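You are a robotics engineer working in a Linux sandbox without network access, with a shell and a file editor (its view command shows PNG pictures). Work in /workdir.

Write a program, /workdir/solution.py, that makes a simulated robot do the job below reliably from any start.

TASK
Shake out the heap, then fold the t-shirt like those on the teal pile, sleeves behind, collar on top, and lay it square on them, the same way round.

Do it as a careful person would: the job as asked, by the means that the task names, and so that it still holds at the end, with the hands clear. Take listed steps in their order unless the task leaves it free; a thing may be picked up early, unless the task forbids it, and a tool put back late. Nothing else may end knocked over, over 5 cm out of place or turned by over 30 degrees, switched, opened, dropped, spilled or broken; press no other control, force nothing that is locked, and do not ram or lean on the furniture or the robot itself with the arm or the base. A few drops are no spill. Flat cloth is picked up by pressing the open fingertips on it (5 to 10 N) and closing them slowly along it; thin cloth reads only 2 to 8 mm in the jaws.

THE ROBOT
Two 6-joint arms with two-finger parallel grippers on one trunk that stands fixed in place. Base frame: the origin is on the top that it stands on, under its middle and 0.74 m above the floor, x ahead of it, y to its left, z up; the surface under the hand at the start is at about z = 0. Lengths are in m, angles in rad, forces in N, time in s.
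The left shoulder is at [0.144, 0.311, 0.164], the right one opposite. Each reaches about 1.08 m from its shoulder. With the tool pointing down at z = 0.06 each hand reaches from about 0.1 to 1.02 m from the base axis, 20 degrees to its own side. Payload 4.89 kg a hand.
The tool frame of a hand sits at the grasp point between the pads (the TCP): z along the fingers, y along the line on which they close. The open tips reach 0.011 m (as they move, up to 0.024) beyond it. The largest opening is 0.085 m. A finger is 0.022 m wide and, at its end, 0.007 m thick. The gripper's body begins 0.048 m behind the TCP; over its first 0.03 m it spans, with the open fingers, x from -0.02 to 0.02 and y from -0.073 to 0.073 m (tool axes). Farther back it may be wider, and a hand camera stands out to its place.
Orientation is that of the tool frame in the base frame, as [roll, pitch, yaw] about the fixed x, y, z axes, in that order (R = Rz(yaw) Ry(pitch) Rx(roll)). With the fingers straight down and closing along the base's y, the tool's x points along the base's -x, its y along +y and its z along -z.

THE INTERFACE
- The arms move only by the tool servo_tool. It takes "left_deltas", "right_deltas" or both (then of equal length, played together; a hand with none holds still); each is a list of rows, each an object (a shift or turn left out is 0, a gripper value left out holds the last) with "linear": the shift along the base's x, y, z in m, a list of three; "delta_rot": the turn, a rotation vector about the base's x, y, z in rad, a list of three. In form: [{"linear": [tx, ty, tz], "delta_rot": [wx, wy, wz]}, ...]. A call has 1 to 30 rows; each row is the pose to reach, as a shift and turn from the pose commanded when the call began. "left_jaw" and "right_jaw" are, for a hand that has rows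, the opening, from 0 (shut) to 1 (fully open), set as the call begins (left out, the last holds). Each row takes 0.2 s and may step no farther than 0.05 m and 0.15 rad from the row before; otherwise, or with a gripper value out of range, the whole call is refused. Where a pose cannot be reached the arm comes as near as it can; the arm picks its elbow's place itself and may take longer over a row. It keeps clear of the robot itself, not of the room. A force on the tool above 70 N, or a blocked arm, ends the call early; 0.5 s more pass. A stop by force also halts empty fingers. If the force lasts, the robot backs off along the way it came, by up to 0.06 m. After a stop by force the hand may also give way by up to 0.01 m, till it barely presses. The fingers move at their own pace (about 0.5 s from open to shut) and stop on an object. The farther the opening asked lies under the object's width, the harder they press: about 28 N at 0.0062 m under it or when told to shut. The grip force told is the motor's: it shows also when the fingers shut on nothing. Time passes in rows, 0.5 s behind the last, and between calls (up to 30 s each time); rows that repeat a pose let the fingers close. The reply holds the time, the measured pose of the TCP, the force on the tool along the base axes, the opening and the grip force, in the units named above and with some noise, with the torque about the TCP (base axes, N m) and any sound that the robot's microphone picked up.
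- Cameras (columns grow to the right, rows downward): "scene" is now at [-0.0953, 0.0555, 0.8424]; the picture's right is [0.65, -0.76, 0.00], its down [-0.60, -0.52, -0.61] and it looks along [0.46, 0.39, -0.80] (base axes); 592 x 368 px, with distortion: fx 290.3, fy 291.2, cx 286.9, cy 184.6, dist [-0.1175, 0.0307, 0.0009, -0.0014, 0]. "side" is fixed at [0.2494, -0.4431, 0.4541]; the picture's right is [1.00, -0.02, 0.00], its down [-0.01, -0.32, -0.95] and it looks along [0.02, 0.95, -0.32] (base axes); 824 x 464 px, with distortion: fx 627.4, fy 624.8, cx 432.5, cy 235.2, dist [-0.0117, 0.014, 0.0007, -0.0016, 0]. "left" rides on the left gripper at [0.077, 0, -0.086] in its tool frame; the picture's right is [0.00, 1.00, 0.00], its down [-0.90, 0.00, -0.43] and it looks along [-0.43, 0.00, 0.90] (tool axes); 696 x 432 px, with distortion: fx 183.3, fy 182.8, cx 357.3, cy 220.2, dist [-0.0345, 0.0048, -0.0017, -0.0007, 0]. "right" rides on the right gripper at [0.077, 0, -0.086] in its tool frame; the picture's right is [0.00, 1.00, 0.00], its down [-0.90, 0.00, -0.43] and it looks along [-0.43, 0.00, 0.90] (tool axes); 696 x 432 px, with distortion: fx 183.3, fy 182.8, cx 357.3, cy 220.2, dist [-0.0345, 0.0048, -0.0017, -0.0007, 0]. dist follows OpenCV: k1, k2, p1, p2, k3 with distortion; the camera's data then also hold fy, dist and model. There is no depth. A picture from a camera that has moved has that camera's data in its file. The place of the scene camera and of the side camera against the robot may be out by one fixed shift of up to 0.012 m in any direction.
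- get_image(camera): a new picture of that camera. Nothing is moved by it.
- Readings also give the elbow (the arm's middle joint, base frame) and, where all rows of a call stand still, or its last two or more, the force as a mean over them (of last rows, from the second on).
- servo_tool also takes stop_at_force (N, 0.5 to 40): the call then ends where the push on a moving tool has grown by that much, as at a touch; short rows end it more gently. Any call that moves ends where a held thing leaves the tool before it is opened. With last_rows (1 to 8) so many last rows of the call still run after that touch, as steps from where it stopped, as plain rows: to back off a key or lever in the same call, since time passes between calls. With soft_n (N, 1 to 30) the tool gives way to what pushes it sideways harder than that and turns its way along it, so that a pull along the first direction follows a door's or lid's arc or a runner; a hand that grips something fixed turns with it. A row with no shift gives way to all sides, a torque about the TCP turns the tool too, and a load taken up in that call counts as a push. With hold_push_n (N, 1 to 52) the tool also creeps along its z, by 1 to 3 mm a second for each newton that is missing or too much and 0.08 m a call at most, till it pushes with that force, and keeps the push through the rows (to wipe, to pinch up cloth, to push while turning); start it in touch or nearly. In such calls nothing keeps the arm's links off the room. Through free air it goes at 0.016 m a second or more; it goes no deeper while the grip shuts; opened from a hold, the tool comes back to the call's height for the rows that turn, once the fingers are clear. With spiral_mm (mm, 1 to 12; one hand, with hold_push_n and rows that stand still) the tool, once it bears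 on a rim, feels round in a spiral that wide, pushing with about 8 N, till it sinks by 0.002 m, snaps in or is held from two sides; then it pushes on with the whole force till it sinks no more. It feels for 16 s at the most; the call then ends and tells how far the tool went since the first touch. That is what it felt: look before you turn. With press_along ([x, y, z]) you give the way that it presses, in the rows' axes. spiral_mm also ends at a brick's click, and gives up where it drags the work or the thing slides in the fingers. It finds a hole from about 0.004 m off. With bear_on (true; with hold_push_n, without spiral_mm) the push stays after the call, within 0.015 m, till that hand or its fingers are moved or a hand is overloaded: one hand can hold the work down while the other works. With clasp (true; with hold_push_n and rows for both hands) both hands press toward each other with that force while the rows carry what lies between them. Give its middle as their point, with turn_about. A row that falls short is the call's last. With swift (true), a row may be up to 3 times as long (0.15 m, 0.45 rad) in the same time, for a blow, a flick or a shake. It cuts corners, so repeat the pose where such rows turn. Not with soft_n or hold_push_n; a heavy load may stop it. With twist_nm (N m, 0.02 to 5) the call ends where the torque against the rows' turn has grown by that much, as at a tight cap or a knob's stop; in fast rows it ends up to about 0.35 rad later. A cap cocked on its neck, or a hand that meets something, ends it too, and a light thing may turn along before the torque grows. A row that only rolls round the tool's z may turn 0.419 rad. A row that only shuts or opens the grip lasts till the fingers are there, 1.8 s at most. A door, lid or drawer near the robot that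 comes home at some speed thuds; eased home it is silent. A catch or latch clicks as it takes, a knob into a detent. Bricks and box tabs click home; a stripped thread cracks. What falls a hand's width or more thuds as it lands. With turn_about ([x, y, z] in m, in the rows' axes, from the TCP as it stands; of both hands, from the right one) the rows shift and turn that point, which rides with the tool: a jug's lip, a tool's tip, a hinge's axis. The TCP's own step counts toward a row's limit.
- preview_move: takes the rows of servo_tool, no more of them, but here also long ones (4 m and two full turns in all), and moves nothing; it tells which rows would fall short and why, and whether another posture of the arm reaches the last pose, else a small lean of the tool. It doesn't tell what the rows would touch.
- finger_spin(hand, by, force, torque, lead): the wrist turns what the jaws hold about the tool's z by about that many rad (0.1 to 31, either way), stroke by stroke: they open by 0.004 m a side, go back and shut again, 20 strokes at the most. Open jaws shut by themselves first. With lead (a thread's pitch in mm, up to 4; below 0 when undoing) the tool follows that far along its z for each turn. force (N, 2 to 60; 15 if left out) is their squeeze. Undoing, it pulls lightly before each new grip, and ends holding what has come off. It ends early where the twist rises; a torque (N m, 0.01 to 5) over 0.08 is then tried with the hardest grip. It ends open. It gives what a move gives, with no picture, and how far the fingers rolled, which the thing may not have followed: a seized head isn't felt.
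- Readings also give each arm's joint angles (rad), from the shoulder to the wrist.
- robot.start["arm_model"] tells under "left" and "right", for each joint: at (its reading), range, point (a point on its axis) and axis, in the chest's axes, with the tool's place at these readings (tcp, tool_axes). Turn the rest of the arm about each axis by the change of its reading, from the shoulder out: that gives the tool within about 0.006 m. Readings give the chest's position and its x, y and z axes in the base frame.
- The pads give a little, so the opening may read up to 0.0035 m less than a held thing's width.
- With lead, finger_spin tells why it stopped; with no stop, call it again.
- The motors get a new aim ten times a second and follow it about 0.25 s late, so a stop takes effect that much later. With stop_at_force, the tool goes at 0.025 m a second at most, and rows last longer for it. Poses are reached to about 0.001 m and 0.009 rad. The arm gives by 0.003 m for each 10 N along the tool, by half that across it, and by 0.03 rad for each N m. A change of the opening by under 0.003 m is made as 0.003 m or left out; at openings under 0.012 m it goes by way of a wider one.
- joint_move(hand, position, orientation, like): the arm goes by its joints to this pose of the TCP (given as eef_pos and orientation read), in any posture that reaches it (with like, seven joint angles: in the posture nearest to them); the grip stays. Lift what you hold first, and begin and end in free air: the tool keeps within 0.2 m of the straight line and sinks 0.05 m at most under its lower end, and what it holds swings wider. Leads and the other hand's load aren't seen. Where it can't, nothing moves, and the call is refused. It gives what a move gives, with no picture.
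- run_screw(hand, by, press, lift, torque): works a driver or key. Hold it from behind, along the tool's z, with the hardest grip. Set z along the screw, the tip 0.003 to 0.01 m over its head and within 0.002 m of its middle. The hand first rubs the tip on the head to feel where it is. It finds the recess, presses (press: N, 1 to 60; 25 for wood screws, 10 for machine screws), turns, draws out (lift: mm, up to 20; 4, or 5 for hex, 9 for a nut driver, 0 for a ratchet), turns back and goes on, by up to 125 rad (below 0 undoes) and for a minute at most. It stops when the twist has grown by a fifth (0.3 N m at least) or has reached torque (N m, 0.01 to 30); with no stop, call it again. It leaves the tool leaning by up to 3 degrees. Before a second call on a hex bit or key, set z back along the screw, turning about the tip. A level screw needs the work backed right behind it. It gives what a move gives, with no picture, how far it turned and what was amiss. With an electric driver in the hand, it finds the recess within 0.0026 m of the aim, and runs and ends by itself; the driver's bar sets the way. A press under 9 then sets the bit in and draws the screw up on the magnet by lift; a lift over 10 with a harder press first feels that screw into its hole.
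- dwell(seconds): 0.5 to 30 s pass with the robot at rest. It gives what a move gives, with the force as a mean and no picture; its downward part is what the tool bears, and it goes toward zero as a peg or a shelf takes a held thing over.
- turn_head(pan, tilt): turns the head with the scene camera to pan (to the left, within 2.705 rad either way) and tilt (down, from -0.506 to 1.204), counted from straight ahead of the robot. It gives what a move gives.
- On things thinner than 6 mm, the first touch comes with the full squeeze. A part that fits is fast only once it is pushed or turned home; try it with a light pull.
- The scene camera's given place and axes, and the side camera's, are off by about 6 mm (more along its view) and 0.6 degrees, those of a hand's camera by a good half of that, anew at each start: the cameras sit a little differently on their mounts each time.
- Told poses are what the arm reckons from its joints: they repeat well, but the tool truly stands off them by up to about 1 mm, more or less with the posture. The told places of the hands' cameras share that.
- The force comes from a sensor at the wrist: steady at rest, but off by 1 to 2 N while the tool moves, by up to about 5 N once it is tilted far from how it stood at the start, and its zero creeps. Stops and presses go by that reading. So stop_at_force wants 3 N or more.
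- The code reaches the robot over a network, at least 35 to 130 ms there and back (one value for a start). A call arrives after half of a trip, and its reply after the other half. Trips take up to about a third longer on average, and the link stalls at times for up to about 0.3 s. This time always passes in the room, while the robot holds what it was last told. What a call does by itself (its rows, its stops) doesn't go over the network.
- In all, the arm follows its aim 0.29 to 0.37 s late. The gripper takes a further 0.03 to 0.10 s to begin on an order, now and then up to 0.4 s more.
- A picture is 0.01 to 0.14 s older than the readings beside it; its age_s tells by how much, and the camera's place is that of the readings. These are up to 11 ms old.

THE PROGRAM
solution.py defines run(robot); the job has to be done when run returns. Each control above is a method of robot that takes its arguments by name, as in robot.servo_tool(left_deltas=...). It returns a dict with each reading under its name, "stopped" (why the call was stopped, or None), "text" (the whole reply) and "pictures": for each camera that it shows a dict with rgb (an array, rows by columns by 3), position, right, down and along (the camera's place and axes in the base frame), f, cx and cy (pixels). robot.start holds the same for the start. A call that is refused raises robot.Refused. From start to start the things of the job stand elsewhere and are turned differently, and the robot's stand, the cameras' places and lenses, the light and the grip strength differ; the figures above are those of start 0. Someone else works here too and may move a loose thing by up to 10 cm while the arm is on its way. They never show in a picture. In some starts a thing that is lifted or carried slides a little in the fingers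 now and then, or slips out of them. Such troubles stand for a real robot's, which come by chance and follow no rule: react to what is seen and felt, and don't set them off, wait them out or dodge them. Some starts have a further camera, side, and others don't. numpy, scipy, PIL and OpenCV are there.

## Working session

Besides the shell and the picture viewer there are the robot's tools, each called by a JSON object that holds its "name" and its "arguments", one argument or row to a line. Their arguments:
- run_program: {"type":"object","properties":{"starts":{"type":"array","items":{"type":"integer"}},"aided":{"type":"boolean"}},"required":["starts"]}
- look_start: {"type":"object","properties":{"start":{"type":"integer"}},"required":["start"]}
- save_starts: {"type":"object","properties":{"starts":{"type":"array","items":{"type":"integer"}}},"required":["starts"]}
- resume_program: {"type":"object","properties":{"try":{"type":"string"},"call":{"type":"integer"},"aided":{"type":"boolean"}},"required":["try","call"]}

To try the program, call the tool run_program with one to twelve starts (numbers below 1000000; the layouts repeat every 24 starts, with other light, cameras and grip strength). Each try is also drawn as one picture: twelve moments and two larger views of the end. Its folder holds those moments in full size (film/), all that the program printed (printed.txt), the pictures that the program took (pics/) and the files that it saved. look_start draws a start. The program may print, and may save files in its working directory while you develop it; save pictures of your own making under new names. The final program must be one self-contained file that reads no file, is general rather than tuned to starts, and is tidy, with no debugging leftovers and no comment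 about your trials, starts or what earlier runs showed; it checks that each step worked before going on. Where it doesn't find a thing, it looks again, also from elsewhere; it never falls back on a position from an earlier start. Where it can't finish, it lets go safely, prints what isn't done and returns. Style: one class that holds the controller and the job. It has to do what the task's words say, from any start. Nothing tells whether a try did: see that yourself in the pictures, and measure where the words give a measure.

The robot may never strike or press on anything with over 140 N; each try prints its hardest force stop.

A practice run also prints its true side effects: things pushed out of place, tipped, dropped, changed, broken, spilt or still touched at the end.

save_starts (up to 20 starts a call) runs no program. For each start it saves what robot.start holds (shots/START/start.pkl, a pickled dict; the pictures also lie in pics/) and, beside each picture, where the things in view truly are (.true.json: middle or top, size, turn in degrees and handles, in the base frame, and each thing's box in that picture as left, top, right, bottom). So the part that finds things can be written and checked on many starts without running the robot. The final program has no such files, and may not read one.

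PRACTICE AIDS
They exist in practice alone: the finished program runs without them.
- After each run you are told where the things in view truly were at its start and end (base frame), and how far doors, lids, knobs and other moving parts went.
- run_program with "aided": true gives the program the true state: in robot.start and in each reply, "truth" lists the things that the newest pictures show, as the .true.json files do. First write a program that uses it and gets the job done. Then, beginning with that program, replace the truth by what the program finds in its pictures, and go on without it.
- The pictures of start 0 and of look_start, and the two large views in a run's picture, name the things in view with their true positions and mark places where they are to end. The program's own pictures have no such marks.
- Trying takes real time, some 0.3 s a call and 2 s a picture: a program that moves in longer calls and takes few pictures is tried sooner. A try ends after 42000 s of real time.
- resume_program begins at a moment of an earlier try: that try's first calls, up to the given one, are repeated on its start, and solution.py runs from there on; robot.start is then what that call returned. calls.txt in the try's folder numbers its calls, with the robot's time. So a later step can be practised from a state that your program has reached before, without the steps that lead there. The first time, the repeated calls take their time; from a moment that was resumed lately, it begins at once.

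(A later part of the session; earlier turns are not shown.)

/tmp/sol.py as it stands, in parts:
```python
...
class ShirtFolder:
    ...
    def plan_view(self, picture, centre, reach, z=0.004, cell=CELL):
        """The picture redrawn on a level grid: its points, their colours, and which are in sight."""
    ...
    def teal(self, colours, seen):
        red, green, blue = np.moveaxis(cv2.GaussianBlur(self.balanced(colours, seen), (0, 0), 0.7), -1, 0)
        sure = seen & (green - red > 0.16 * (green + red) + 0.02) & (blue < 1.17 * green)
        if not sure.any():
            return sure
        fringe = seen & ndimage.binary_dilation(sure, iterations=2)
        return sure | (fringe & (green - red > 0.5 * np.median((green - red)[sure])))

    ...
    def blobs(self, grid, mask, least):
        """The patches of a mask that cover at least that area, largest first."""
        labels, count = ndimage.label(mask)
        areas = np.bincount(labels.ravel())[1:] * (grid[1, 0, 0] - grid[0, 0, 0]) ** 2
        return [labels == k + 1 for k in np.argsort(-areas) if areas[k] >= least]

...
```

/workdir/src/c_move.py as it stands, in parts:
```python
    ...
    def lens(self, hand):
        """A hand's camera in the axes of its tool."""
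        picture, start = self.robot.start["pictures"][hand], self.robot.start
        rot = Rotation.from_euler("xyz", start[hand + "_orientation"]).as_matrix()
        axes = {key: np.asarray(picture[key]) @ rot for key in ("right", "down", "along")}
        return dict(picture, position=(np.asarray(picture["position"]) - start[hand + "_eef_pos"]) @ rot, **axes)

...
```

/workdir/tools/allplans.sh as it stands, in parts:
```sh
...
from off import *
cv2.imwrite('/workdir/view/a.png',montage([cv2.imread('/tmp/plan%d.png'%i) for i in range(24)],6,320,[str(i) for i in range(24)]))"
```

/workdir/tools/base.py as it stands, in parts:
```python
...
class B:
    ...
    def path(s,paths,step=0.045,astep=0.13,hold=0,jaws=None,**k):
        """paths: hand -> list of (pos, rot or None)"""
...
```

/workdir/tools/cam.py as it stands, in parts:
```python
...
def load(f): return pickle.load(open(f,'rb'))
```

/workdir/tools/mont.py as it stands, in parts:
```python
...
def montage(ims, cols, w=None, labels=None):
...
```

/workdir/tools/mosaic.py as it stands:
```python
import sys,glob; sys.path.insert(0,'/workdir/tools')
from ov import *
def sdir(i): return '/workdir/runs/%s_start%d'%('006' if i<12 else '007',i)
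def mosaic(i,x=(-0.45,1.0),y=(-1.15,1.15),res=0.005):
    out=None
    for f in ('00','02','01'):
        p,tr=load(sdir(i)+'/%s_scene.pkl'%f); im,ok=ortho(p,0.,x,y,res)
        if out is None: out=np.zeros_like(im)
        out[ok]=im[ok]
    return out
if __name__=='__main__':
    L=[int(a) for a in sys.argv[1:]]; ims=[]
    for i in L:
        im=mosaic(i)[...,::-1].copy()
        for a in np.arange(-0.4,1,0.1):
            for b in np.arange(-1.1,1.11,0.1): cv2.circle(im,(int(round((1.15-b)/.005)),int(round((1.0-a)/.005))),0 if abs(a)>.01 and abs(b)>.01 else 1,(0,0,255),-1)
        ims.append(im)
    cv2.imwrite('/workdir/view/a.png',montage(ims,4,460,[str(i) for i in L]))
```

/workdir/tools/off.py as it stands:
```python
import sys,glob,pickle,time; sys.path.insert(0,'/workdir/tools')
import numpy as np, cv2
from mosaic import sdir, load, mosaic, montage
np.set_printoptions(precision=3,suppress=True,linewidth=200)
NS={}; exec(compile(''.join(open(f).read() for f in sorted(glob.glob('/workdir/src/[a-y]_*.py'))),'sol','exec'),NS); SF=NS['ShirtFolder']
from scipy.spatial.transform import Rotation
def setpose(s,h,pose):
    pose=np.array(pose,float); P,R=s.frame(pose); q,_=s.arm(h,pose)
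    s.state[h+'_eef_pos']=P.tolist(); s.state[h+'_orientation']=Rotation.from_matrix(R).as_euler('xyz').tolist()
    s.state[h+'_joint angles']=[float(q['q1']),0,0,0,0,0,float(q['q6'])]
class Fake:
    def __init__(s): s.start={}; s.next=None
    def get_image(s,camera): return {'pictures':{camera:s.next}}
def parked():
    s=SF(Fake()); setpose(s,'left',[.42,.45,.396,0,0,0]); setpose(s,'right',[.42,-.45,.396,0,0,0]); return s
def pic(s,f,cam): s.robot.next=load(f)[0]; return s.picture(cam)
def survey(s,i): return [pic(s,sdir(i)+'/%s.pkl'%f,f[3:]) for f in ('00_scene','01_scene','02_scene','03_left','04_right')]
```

```bash
cd /workdir; for i in 10 12 0 1 13 22 11; do echo == $i; grep -A22 'STEP shake_out' runs/021_start$i/log.txt | cut -c1-230; done
```

```text
== 10
STEP shake_out 13.1 (array([0.312, 0.218]), (array([0.4, 0. ]), np.float64(-3.552713678800501e-15)))
    servo_tool 3 t 18.8 real 4 L [ 0.36   0.286  0.316  0.502  0.175 -0.314] [-0.2, -0.1, -0.6] 0.0851 R [ 0.101 -0.196  0.258  0.5   -0.175  0.302] [0.9, 0.9, 0.5] 0.0851 
PLAN shake_out cost 1.1 apart 0.026
PLAN   left slack 0.022 [ 0.241  0.282  0.011 -0.933  0.149 -0.201] [ 0.65   0.232  0.04  -1.631 -0.2    0.   ] spin -40 leans 0.25 0.20
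PLAN   right slack 0.028 [ 0.369  0.129  0.011  1.709  0.035 -0.248] [ 0.65  -0.232  0.04   1.011 -0.141 -0.141] spin -40 leans 0.25 0.20
    servo_tool 6 t 22.4 real 3 L [ 0.241  0.282  0.096 -0.935  0.156 -0.197] [-0.2, 0.0, 0.5] 0.0591 R [ 0.369  0.129  0.095  1.707  0.037 -0.243] [-0.8, -1.4, -0.5] 0.0599 
    servo_tool 3 t 23.8 real 20 L [ 0.24   0.283  0.011 -0.932  0.155 -0.203] [0.1, 0.4, 0.6] 0.0591 R [ 0.369  0.129  0.012  1.706  0.031 -0.248] [-0.9, -1.0, -0.2] 0.0599 
    servo_tool 1 t 26.5 real 100 L [ 0.241  0.283  0.005 -0.93   0.15  -0.204] [0.2, 0.4, 6.0] 0.0428 R [ 0.369  0.13   0.001  1.718  0.036 -0.245] [-2.5, -2.6, 7.4] 0.0423 
    servo_tool 1 t 27.8 real 51 L [ 0.241  0.283  0.006 -0.931  0.148 -0.208] [0.7, 0.3, 7.9] 0.0277 R [ 0.37   0.13   0.003  1.717  0.035 -0.251] [-2.1, -2.9, 7.7] 0.0277 
    servo_tool 1 t 29.1 real 65 L [ 0.242  0.283  0.007 -0.931  0.147 -0.203] [0.0, 0.5, 7.9] 0.0148 R [ 0.369  0.129  0.003  1.717  0.033 -0.251] [-0.8, -3.8, 7.2] 0.0143 
    servo_tool 3 t 35.2 real 378 L [ 0.242  0.282  0.007 -0.931  0.148 -0.205] [0.2, 0.8, 9.7] 0.0087 R [ 0.369  0.129  0.003  1.717  0.035 -0.251] [-2.8, -3.4, 9.4] 0.0031 
PINCH shake_out [0.0087, 0.0031]
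    servo_tool 17 t 39.3 real 182 L [ 0.309  0.229  0.398 -1.634  0.006  0.009] [-0.2, -8.0, -0.6] 0.0081 R [ 0.309 -0.23   0.396  1.01  -0.147 -0.145] [0.1, 7.6, -0.9] 0.0031 
    servo_tool 14 t 40.9 real 51 L [ 0.31   0.235  0.399 -1.629 -0.004 -0.014] [0.3, 0.0, 0.1] 0.0 R [ 0.311 -0.234  0.401  1.011 -0.139 -0.135] [-0.5, -1.4, -1.1] 0.0028 stopped in row 4 (left hand): the held thing left the tool;
    servo_tool 3 t 42.6 real 43 L [ 0.31   0.235  0.399 -1.629 -0.002 -0.014] [0.5, 0.3, 0.2] 0.0515 R [ 0.311 -0.234  0.401  1.011 -0.139 -0.136] [-0.5, -1.4, -0.6] 0.0512 
== 12
STEP shake_out 13.5 (array([0.325, 0.221]), (array([0.34, 0.12]), np.float64(0.5235987755982947)))
    servo_tool 3 t 19.4 real 4 L [ 0.373  0.29   0.316  0.498  0.176 -0.308] [1.1, -0.7, 0.1] 0.0853 R [ 0.16  -0.17   0.256 -0.5    0.172  0.304] [0.0, -0.2, 0.0] 0.0853 
PLAN shake_out cost 0.6 apart 0.018
PLAN   left slack 0.025 [ 0.275  0.308  0.011 -1.069  0.12  -0.219] [ 0.358  0.315  0.04  -0.924  0.     0.   ] spin 8 leans 0.25 0.00
PLAN   right slack 0.027 [ 0.374  0.131  0.009  1.555 -0.002 -0.125] [ 0.64  -0.053  0.04   1.7   -0.141 -0.141] spin 8 leans 0.12 0.20
    servo_tool 9 t 23.5 real 3 L [ 0.275  0.309  0.096 -1.069  0.125 -0.22 ] [0.3, -0.7, 0.9] 0.0592 R [ 0.374  0.131  0.094  1.556 -0.001 -0.118] [-0.4, 0.0, -0.3] 0.0601 
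    servo_tool 3 t 24.9 real 17 L [ 0.275  0.308  0.011 -1.069  0.129 -0.222] [0.3, -0.6, 0.7] 0.0592 R [ 0.374  0.131  0.01   1.554 -0.002 -0.129] [-0.3, 0.4, -0.9] 0.0601 
    servo_tool 1 t 27.4 real 87 L [ 0.274  0.308  0.006 -1.071  0.123 -0.219] [-0.5, 0.1, 7.4] 0.0428 R [ 0.374  0.132  0.     1.554  0.001 -0.127] [-0.4, -1.4, 7.7] 0.0424 
    servo_tool 1 t 28.7 real 52 L [ 0.275  0.307  0.007 -1.071  0.122 -0.217] [-0.9, -1.8, 7.5] 0.026 R [ 0.374  0.132  0.002  1.554  0.002 -0.13 ] [-1.6, 1.4, 7.7] 0.0273 
    servo_tool 1 t 30.0 real 54 L [ 0.275  0.307  0.008 -1.073  0.125 -0.22 ] [-0.8, -0.4, 7.4] 0.0141 R [ 0.374  0.132  0.003  1.554  0.003 -0.135] [-1.3, -1.0, 7.0] 0.0145 
    servo_tool 3 t 36.1 real 306 L [ 0.275  0.307  0.008 -1.074  0.117 -0.219] [0.0, -0.3, 8.7] 0.0057 R [ 0.374  0.132  0.002  1.556 -0.001 -0.127] [-1.3, -0.8, 7.0] 0.0036 
PINCH shake_out [0.0057, 0.0036]
    servo_tool 18 t 40.5 real 188 L [ 0.087  0.109  0.397 -0.919  0.007  0.   ] [0.3, 0.5, 0.1] 0.0 R [ 0.37  -0.26   0.396  1.697 -0.139 -0.139] [0.4, -0.2, -1.6] 0.0036 stopped in row 18 (left hand): the held thing left the tool
    servo_tool 3 t 42.3 real 54 L [ 0.087  0.109  0.397 -0.919  0.008  0.001] [0.6, 0.5, 0.3] 0.0512 R [ 0.37  -0.26   0.396  1.697 -0.139 -0.139] [0.2, -0.1, -0.9] 0.0508 
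== 0
STEP shake_out 14.9 (array([0.265, 0.25 ]), (array([0.32, 0.1 ]), np.float64(0.39269908169872014)))
    servo_tool 3 t 20.9 real 4 L [ 0.313  0.319  0.316  0.499  0.172 -0.305] [-0.1, -0.5, 0.1] 0.0853 R [ 0.182 -0.144  0.256  0.503 -0.176  0.3  ] [0.4, 0.1, 0.8] 0.0853 
PLAN shake_out cost 2.1 apart 0.018
PLAN   left slack 0.011 [ 0.211  0.332  0.012 -0.965  0.213 -0.308] [ 0.338  0.255  0.04  -0.922  0.     0.   ] spin 3 leans 0.38 0.00
PLAN   right slack 0.009 [ 0.324  0.17   0.011  1.602  0.008 -0.25 ] [ 0.62  -0.113  0.04   1.645 -0.42   0.   ] spin 3 leans 0.25 0.42
    servo_tool 6 t 24.3 real 2 L [ 0.21   0.332  0.097 -0.969  0.213 -0.313] [0.0, -0.9, 0.1] 0.0592 R [ 0.325  0.169  0.096  1.604  0.008 -0.246] [-0.9, 0.4, 0.2] 0.0601 
    servo_tool 3 t 25.6 real 15 L [ 0.211  0.331  0.013 -0.965  0.213 -0.307] [-0.2, -0.2, 0.4] 0.0592 R [ 0.323  0.17   0.011  1.603  0.005 -0.253] [-0.3, 0.7, 0.7] 0.0601 
    servo_tool 1 t 28.9 real 126 L [ 0.211  0.331  0.006 -0.966  0.215 -0.305] [-1.0, -1.7, 6.2] 0.0431 R [ 0.324  0.17   0.001  1.601  0.009 -0.255] [-1.0, 0.9, 7.1] 0.0425 
    servo_tool 1 t 30.6 real 73 L [ 0.212  0.331  0.008 -0.959  0.219 -0.303] [-2.3, -1.7, 9.2] 0.026 R [ 0.324  0.17   0.003  1.601  0.008 -0.258] [-1.6, 1.3, 7.1] 0.0251 
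    servo_tool 1 t 31.9 real 57 L [ 0.211  0.331  0.008 -0.96   0.216 -0.307] [-1.4, -0.8, 7.9] 0.0143 R [ 0.324  0.17   0.004  1.601  0.009 -0.26 ] [-1.7, 1.2, 7.1] 0.0127 
    servo_tool 3 t 38.0 real 309 L [ 0.211  0.331  0.008 -0.959  0.217 -0.306] [-0.9, -2.4, 7.3] 0.0068 R [ 0.325  0.17   0.003  1.599  0.009 -0.257] [-1.3, 1.0, 6.5] 0.0043 
PINCH shake_out [0.0068, 0.0043]
    servo_tool 20 t 42.8 real 190 L [ 0.067  0.049  0.397 -0.924 -0.    -0.   ] [-0.4, -0.2, 0.1] 0.0 R [ 0.349 -0.32   0.397  1.644 -0.002  0.001] [0.4, 0.3, -0.1] 0.004 stopped in row 20 (left hand): the held thing left the tool
    servo_tool 3 t 44.5 real 46 L [ 0.067  0.049  0.397 -0.924 -0.002  0.001] [-0.3, -0.4, -0.1] 0.0512 R [ 0.349 -0.32   0.396  1.644 -0.002  0.003] [0.6, 0.5, 0.3] 0.0515 
== 1
STEP shake_out 16.1 (array([0.272, 0.265]), (array([0.32, 0.1 ]), np.float64(0.39269908169872014)))
    servo_tool 3 t 22.0 real 4 L [ 0.32   0.334  0.316  0.497  0.169 -0.306] [0.0, 0.3, 0.3] 0.0851 R [ 0.171 -0.099  0.257  0.499 -0.174  0.301] [1.0, -2.0, -0.5] 0.0851 
PLAN shake_out cost 1.5 apart 0.018
PLAN   left slack 0.017 [ 0.202  0.337  0.013 -0.964  0.285 -0.411] [ 0.354  0.276  0.04  -1.126  0.     0.   ] spin -9 leans 0.50 0.00
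PLAN   right slack 0.022 [ 0.33   0.181  0.017  1.746  0.24  -0.211] [ 0.586 -0.126  0.04   1.584  0.     0.   ] spin -9 leans 0.32 0.00
    servo_tool 6 t 25.8 real 3 L [ 0.202  0.338  0.098 -0.965  0.287 -0.42 ] [-0.1, -0.2, 0.8] 0.0592 R [ 0.331  0.18   0.101  1.744  0.239 -0.206] [-0.5, 0.2, 0.9] 0.0599 
    servo_tool 3 t 27.1 real 18 L [ 0.202  0.337  0.015 -0.963  0.288 -0.408] [0.1, 0.0, 0.9] 0.0592 R [ 0.33   0.181  0.017  1.747  0.242 -0.218] [-0.6, 0.1, 0.3] 0.0599 
    servo_tool 1 t 30.0 real 122 L [ 0.203  0.337  0.008 -0.963  0.289 -0.405] [-0.9, 0.4, 6.8] 0.0396 R [ 0.332  0.181  0.005  1.746  0.231 -0.221] [1.0, -1.3, 6.6] 0.0425 
    servo_tool 1 t 32.6 real 110 L [ 0.203  0.336  0.008 -0.964  0.293 -0.403] [0.7, 0.1, 7.4] 0.0263 R [ 0.332  0.181  0.006  1.744  0.232 -0.215] [2.9, -1.7, 6.1] 0.0285 
    servo_tool 1 t 33.9 real 65 L [ 0.203  0.337  0.009 -0.964  0.29  -0.406] [-1.0, -1.5, 8.2] 0.0137 R [ 0.332  0.181  0.005  1.743  0.235 -0.216] [3.2, -1.2, 5.8] 0.0133 
    servo_tool 3 t 40.0 real 347 L [ 0.203  0.337  0.009 -0.963  0.291 -0.405] [-0.2, 0.0, 8.1] 0.0063 R [ 0.331  0.181  0.004  1.753  0.236 -0.213] [0.7, -1.0, 4.7] 0.0041 
PINCH shake_out [0.0063, 0.0041]
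    servo_tool 20 t 44.8 real 186 L [ 0.059  0.104  0.398 -1.123 -0.009  0.   ] [3.7, -5.3, -0.1] 0.0059 R [ 0.289 -0.294  0.397  1.578  0.002 -0.014] [-2.5, 5.2, -0.3] 0.0041 
    servo_tool 14 t 46.6 real 56 L [ 0.068  0.113  0.384 -1.123 -0.002  0.007] [0.2, -0.1, -0.3] 0.0059 R [ 0.303 -0.293  0.384  1.58   0.001  0.014] [0.2, -0.7, -0.9] 0.0 stopped in row 4 (right hand): the held thing left the too
    servo_tool 3 t 48.2 real 41 L [ 0.068  0.114  0.385 -1.121 -0.002  0.007] [0.8, -0.2, 0.0] 0.0507 R [ 0.304 -0.293  0.384  1.58  -0.004  0.014] [-0.3, -0.5, -0.1] 0.0511 
== 13
STEP shake_out 13.3 (array([ 0.236, -0.246]), (array([ 0.34, -0.12]), np.float64(2.6179938779914878)))
    servo_tool 6 t 20.5 real 5 L [ 0.462  0.171  0.256  0.496  0.173 -0.302] [0.0, -0.2, -0.9] 0.0852 R [ 0.269 -0.247  0.29   0.003  0.349 -0.002] [-0.4, -0.7, 1.6] 0.0852 
PLAN shake_out cost 1.2 apart 0.036
PLAN   left slack 0.046 [ 0.231 -0.139  0.008 -2.061  0.     0.   ] [ 0.23  -0.048  0.04  -2.206  0.     0.   ] spin -8 leans 0.00 0.00
PLAN   right slack 0.015 [ 0.259 -0.334  0.012  0.202  0.367  0.075] [ 0.23  -0.512  0.04   0.057  0.141 -0.141] spin -8 leans 0.38 0.20
    servo_tool 12 t 25.3 real 4 L [ 0.231 -0.14   0.093 -2.065 -0.005 -0.001] [0.2, 0.0, -0.3] 0.0593 R [ 0.26  -0.334  0.098  0.199  0.367  0.074] [0.0, -0.8, 1.8] 0.06 
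    servo_tool 3 t 26.6 real 22 L [ 0.231 -0.139  0.008 -2.061 -0.003  0.002] [-0.6, 0.0, 0.1] 0.0593 R [ 0.259 -0.334  0.012  0.201  0.367  0.075] [-1.5, -0.3, 2.2] 0.0605 
    servo_tool 1 t 28.4 real 74 L [ 0.231 -0.139  0.    -2.053  0.005  0.005] [-1.0, -0.2, 7.7] 0.0391 R [ 0.258 -0.334  0.009  0.2    0.368  0.073] [-0.7, -0.3, 3.3] 0.0425 
    servo_tool 1 t 29.5 real 41 L [ 0.231 -0.139  0.002 -2.053  0.003  0.003] [0.7, -0.5, 7.3] 0.0252 R [ 0.259 -0.334  0.009  0.202  0.368  0.07 ] [-1.3, 0.1, 6.7] 0.0288 
    servo_tool 1 t 30.8 real 54 L [ 0.231 -0.139  0.002 -2.053  0.004  0.006] [-0.7, -0.3, 7.7] 0.0132 R [ 0.259 -0.334  0.01   0.201  0.367  0.076] [-0.4, 0.7, 5.7] 0.0139 
    servo_tool 3 t 36.8 real 305 L [ 0.231 -0.139  0.002 -2.053  0.002  0.007] [-1.4, 0.0, 9.5] 0.0043 R [ 0.259 -0.334  0.01   0.201  0.364  0.075] [-0.5, 0.8, 7.3] 0.0043 
PINCH shake_out [0.0043, 0.0043]
    servo_tool 17 t 41.1 real 193 L [ 0.57  -0.047  0.396 -2.208  0.002 -0.004] [-0.4, -0.4, -0.2] 0.0043 R [ 0.57  -0.512  0.398  0.063  0.212 -0.002] [-1.3, -0.2, 0.7] 0.0 stopped in row 17 (right hand): the held thing left the 
    servo_tool 3 t 42.7 real 51 L [ 0.569 -0.047  0.396 -2.208  0.001 -0.003] [0.0, 0.1, -0.2] 0.0511 R [ 0.57  -0.512  0.398  0.063  0.211 -0.002] [-1.5, 0.4, 0.9] 0.0509 
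== 22
STEP shake_out 12.8 (array([ 0.16, -0.23]), (array([ 0.34, -0.12]), np.float64(2.6179938779914878)))
    servo_tool 6 t 19.7 real 172 L [ 0.439  0.19   0.256  0.5    0.18  -0.303] [-0.5, 0.6, 0.7] 0.0852 R [ 0.235 -0.179  0.295  0.502  0.176  0.306] [-0.2, -2.5, -1.7] 0.0852 
PLAN shake_out cost 2.3 apart 0.017
PLAN   right slack 0.025 [ 0.226 -0.298  0.013  0.716  0.377  0.328] [ 0.275 -0.483  0.04   0.185  0.2    0.   ] spin -30 leans 0.50 0.20
PLAN   left slack 0.027 [ 0.082 -0.155  0.015 -1.332  0.165  0.169] [ 0.155 -0.035  0.04  -1.863  0.     0.   ] spin -30 leans 0.24 0.00
    servo_tool 9 t 24.2 real 4 L [ 0.081 -0.155  0.101 -1.331  0.169  0.171] [-0.1, 0.2, 0.6] 0.0592 R [ 0.226 -0.298  0.099  0.711  0.379  0.328] [-0.9, -3.0, -2.1] 0.06 
    servo_tool 3 t 25.5 real 30 L [ 0.082 -0.155  0.015 -1.332  0.161  0.17 ] [0.0, -0.1, 0.6] 0.0592 R [ 0.226 -0.298  0.014  0.721  0.377  0.324] [-0.8, -3.3, -0.8] 0.06 
    servo_tool 1 t 28.0 real 97 L [ 0.083 -0.156  0.005 -1.332  0.154  0.171] [0.9, 1.1, 7.1] 0.0428 R [ 0.227 -0.298  0.007  0.723  0.379  0.322] [-1.9, -4.5, 6.4] 0.0423 
    servo_tool 1 t 29.3 real 54 L [ 0.083 -0.156  0.005 -1.33   0.16   0.172] [0.6, 1.0, 6.5] 0.0275 R [ 0.227 -0.297  0.008  0.722  0.374  0.319] [-1.0, -1.0, 8.6] 0.0284 
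    servo_tool 1 t 35.0 real 225 L [ 0.083 -0.156  0.004 -1.329  0.164  0.176] [0.3, 0.4, 6.9] 0.0139 R [ 0.227 -0.297  0.009  0.719  0.374  0.321] [-0.5, -1.8, 5.7] 0.0148 
    servo_tool 3 t 41.1 real 248 L [ 0.082 -0.156  0.003 -1.332  0.164  0.17 ] [-0.1, 1.3, 6.0] 0.0044 R [ 0.227 -0.297  0.009  0.721  0.377  0.323] [-1.7, -2.1, 8.8] 0.0068 
PINCH shake_out [0.0044, 0.0068]
    servo_tool 20 t 45.8 real 169 L [ 0.483  0.055  0.398 -1.865  0.    -0.   ] [-0.2, -0.3, -0.4] 0.0044 R [ 0.603 -0.396  0.397  0.181  0.199  0.002] [-1.1, -0.6, -0.4] 0.0 stopped in row 20 (right hand): the held thing left the
    servo_tool 3 t 47.5 real 46 L [ 0.483  0.054  0.398 -1.866 -0.002 -0.002] [-0.4, -0.2, 0.2] 0.0508 R [ 0.603 -0.396  0.397  0.181  0.199  0.002] [-0.9, -0.8, -0.5] 0.0508 
== 11
STEP shake_out 15.1 (array([0.325, 0.309]), (array([0.38, 0.1 ]), np.float64(0.39269908169872014)))
    servo_tool 3 t 20.7 real 4 L [ 0.392  0.344  0.31   0.499 -0.003  0.   ] [-0.4, 0.8, 0.2] 0.0851 R [ 0.175 -0.171  0.256 -0.502  0.173  0.304] [-0.9, -0.4, -0.7] 0.0851 
PLAN shake_out cost 0.9 apart 0.021
PLAN   left slack 0.016 [ 0.252  0.383  0.012 -0.826  0.254 -0.276] [ 0.358  0.335  0.04  -0.929  0.     0.   ] spin -6 leans 0.37 0.00
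PLAN   right slack 0.026 [ 0.391  0.236  0.011  1.841  0.067 -0.241] [ 0.64  -0.033  0.04   1.737 -0.2    0.   ] spin -6 leans 0.25 0.20
    servo_tool 9 t 24.8 real 3 L [ 0.252  0.384  0.097 -0.826  0.257 -0.279] [-0.2, 0.7, -0.3] 0.0593 R [ 0.391  0.236  0.096  1.847  0.068 -0.234] [0.4, -0.4, -0.8] 0.06 
    servo_tool 3 t 26.1 real 13 L [ 0.252  0.383  0.012 -0.826  0.255 -0.277] [-0.9, 0.8, -0.2] 0.0593 R [ 0.391  0.235  0.011  1.835  0.065 -0.247] [-0.2, -0.8, -0.8] 0.06 
    servo_tool 1 t 28.4 real 79 L [ 0.252  0.383  0.007 -0.827  0.256 -0.274] [-1.0, 1.3, 6.6] 0.0395 R [ 0.392  0.236  0.001  1.835  0.067 -0.251] [0.0, 0.4, 7.1] 0.0429 
    servo_tool 1 t 29.7 real 50 L [ 0.252  0.382  0.007 -0.827  0.254 -0.269] [-1.4, -0.5, 7.5] 0.0277 R [ 0.391  0.236  0.002  1.835  0.069 -0.249] [0.3, -1.4, 8.5] 0.027 
    servo_tool 1 t 31.0 real 56 L [ 0.252  0.382  0.008 -0.825  0.257 -0.276] [-1.1, 0.1, 7.1] 0.0125 R [ 0.391  0.235  0.003  1.835  0.065 -0.247] [-1.8, 0.3, 7.0] 0.0137 
    servo_tool 3 t 37.1 real 332 L [ 0.252  0.382  0.008 -0.825  0.257 -0.276] [-1.2, 1.7, 6.3] 0.0053 R [ 0.392  0.236  0.003  1.836  0.066 -0.249] [-1.7, -1.8, 9.7] 0.0046 
PINCH shake_out [0.0053, 0.0046]
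    servo_tool 20 t 41.8 real 194 L [ 0.087  0.127  0.398 -0.929 -0.012  0.003] [4.1, -4.7, -0.6] 0.0049 R [ 0.368 -0.24   0.395  1.739  0.    -0.004] [-4.1, 5.3, -1.0] 0.0046 
    servo_tool 14 t 45.5 real 122 L [ 0.088  0.128  0.401 -0.925  0.005  0.001] [4.8, -5.9, -0.6] 0.0049 R [ 0.37  -0.24   0.4    1.739  0.004  0.001] [-4.3, 5.6, -0.9] 0.0046 
    servo_tool 13 t 48.8 real 115 L [ 0.359  0.335  0.04  -0.934  0.     0.003] [4.3, -5.9, 0.0] 0.0049 R [ 0.641 -0.033  0.041  1.74  -0.195  0.004] [-4.9, 5.2, 0.2] 0.0046 
    servo_tool 7 t 51.0 real 54 L [ 0.356  0.337  0.15  -0.934 -0.003 -0.006] [-1.1, 0.1, -0.7] 0.03 R [ 0.641 -0.033  0.15   1.731 -0.207  0.005] [-0.3, 0.1, 0.2] 0.0296 
DONE shake_out 51.0 (array([0.38, 0.06]), np.float64(0.6544984694978693)) 
STEP lay_out 51.0 ((array([0.38, 0.06]), np.float64(0.6544984694978693)), (array([0.38, 0.1 ]), np.float64(0.39269908169872014)))
    servo_tool 6 t 53.2 real 2 L [ 0.319  0.016  0.35  -2.498  0.001 -0.004] [0.1, 0.3, 0.5] 0.0851 R [ 0.642 -0.033  0.149  1.731 -0.207  0.005] [-0.4, -0.6, 0.4] 0.0296 
PLAN lay_out cost 4.9 apart 0.006
PLAN   left slack 0.073 [ 0.427 -0.012  0.008 -1.355  0.     0.   ] [0.51  0.308 0.014 1.178 0.    0.   ] spin 145 leans 0.00 0.00
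PLAN   right slack 0.030 [ 0.188  0.141  0.015 -0.569 -0.003 -0.236] [ 0.619  0.045  0.014  1.963 -0.141  0.141] spin 145 leans 0.24 0.20
    servo_tool 9 t 56.6 real 2 L [ 0.427 -0.012  0.093 -1.355  0.006 -0.001] [0.2, -0.3, 1.0] 0.0593 R [ 0.188  0.141  0.101 -0.57  -0.008 -0.231] [-0.6, -1.3, -0.8] 0.0597 
```

View /workdir/runs/021_start20/film.png

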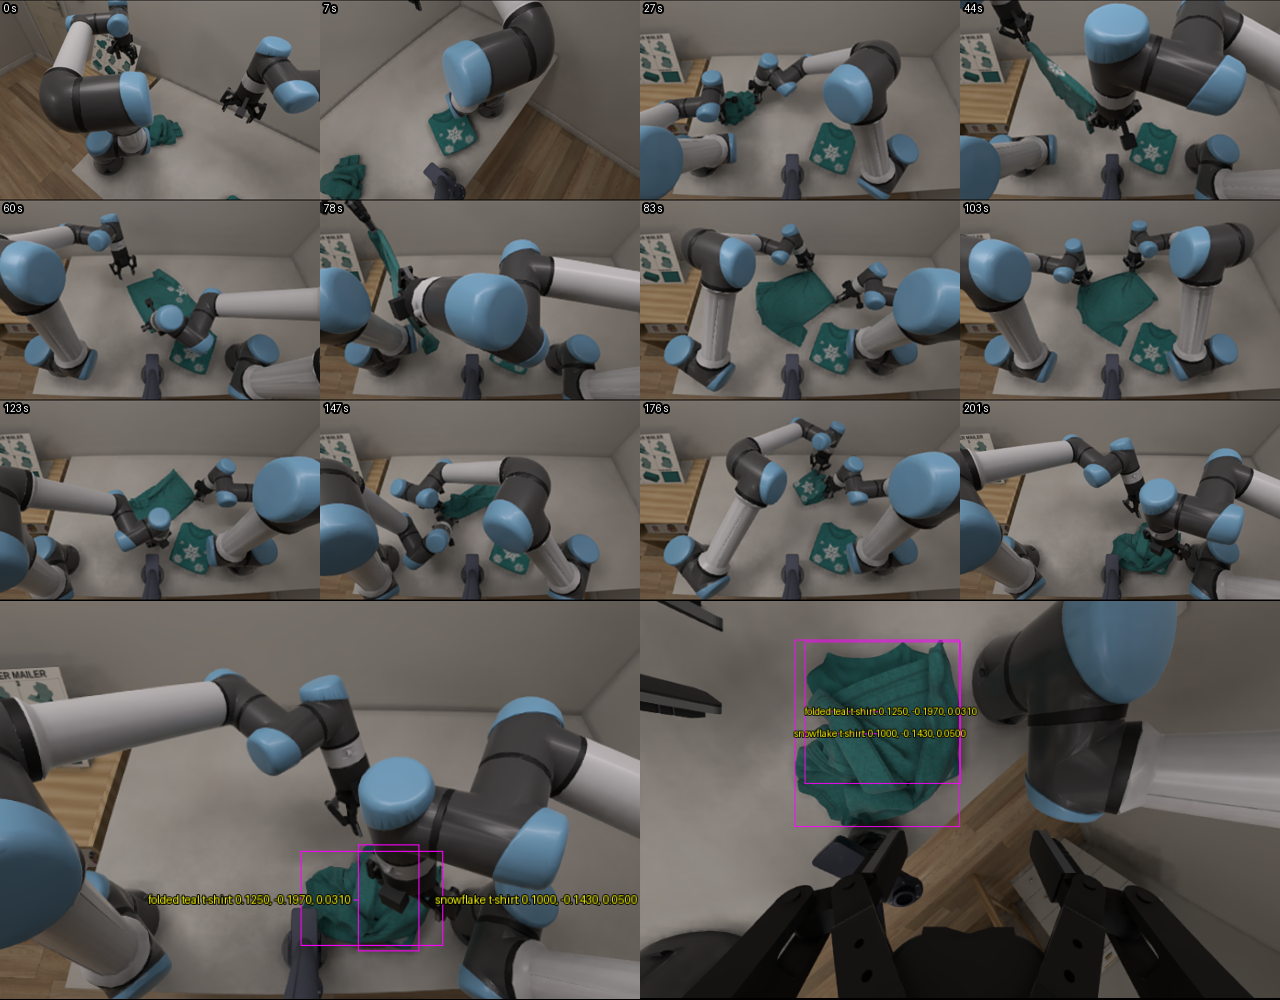

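```bash
cd /workdir
ls runs/021_start20; cat > tools/v.py <<'E'
"""v.py run starts width cols spec... ; spec = glob prefix (after NN_), optional #k for kth match; look pictures drawn as plan views (prefix r: raw)"""
from off import *
import os
s=parked()
def view(f,W,mode):
    p=load(f)[0]
    if mode=='r' or 'screens' not in p or 'scene' in f:
        im=p['rgb'][...,::-1]
        if mode=='c':
            h,w=im.shape[:2]; im=im[int(h*.25):int(h*.9),int(w*.25):int(w*.75)]
        return np.clip(im*1.3,0,255).astype('u1')
    eye=p['position']; c=eye[:2]+p['along'][:2]*0
    g,col,seen=s.plan_view(p,c,0.6,0.004,0.01); t=s.teal(col,seen); b=s.blobs(g,t,0.005)
    if b: c=min((g[x].mean(0) for x in b[:2]),key=lambda q:np.linalg.norm(q-c))
    R=float(os.environ.get('R',0.32)); g,col,seen=s.plan_view(p,c,R,float(os.environ.get('Z',0.004)),2*R/W)
    im=np.ascontiguousarray(np.clip(col*float(os.environ.get('G',1.5)),0,255).astype('u1')[::-1,::-1,::-1])
    px=lambda q:(int((c[1]+R-q[1])*W/2/R),int((c[0]+R-q[0])*W/2/R))
    for x in np.arange(-.3,1,.1):
        for y in np.arange(-.9,1,.1): cv2.circle(im,px((x,y)),1,(0,0,255),-1)
    cv2.putText(im,'c %.2f %.2f'%tuple(c),(2,W-4),0,0.4,(0,255,255))
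    for k,q in p.get('marks',[]): cv2.drawMarker(im,px(q),(0,255,255) if k else (255,0,255),0,8)
    return im
run,starts,W,C=sys.argv[1],sys.argv[2],int(sys.argv[3]),int(sys.argv[4]); ims=[];lab=[]
ds=sorted(glob.glob('/workdir/runs/'+run+'*'),key=lambda d:int(d.split('start')[1]))
if starts!='all': ds=[d for n in starts.split(',') for d in ds if d.split('start')[1]==n]
for d in ds:
    for sp in sys.argv[5:]:
        mode,sp=sp.split(':') if ':' in sp else ('t',sp); sp,k=sp.split('#') if '#' in sp else (sp,'0')
        fs=sorted(glob.glob(d+'/[0-9][0-9]_'+sp+'*.pkl'))
        for f in (fs if k=='*' else fs[int(k):][:1] or [None]):
            if f is None and os.environ.get('SKIP'): continue
            ims.append(view(f,W,mode) if f else np.zeros((10,W,3),'u1')); lab.append(d.split('start')[1]+' '+(os.path.basename(f)[:-4] if f else ''))
cv2.imwrite('/workdir/view/'+os.environ.get('O','a')+'.png',montage(ims,C,W,lab))
E
tools/py tools/v.py 021 2,17,20,3,5,11 330 6 lay_out_look fold_sides_look#0 fold_sides_look#1 fold_in_half_look stack_look#1 check
```

```text
00_survey_scene.pkl
01_survey_scene.pkl
02_survey_scene.pkl
03_survey_look.pkl
04_survey_look.pkl
05_survey_look.pkl
06_survey_look.pkl
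07_shake_out_look.pkl
08_shake_out_hangsi.pkl
09_shake_out_hangsc.pkl
10_shake_out_downsi.pkl
11_lay_out_look.pkl
12_lay_out_hangsi.pkl
13_lay_out_hangsc.pkl
14_lay_out_downsi.pkl
15_lay_out_downle.pkl
16_lay_out_downri.pkl
17_fold_sides_look.pkl
18_fold_sides_downsi.pkl
19_fold_sides_downle.pkl
20_fold_sides_downri.pkl
21_fold_sides_look.pkl
22_fold_sides_downsi.pkl
23_fold_sides_downle.pkl
24_fold_sides_downri.pkl
25_fold_in_half_look.pkl
26_fold_in_half_downsi.pkl
27_fold_in_half_downle.pkl
28_fold_in_half_downri.pkl
29_stack_look.pkl
30_stack_look.pkl
31_stack_hangsi.pkl
32_stack_hangsc.pkl
33_stack_downsi.pkl
34_stack_downle.pkl
35_stack_downri.pkl
36_check_look.pkl
calls.txt
film
film.png
log.txt
pics
printed.txt
solution.py
```

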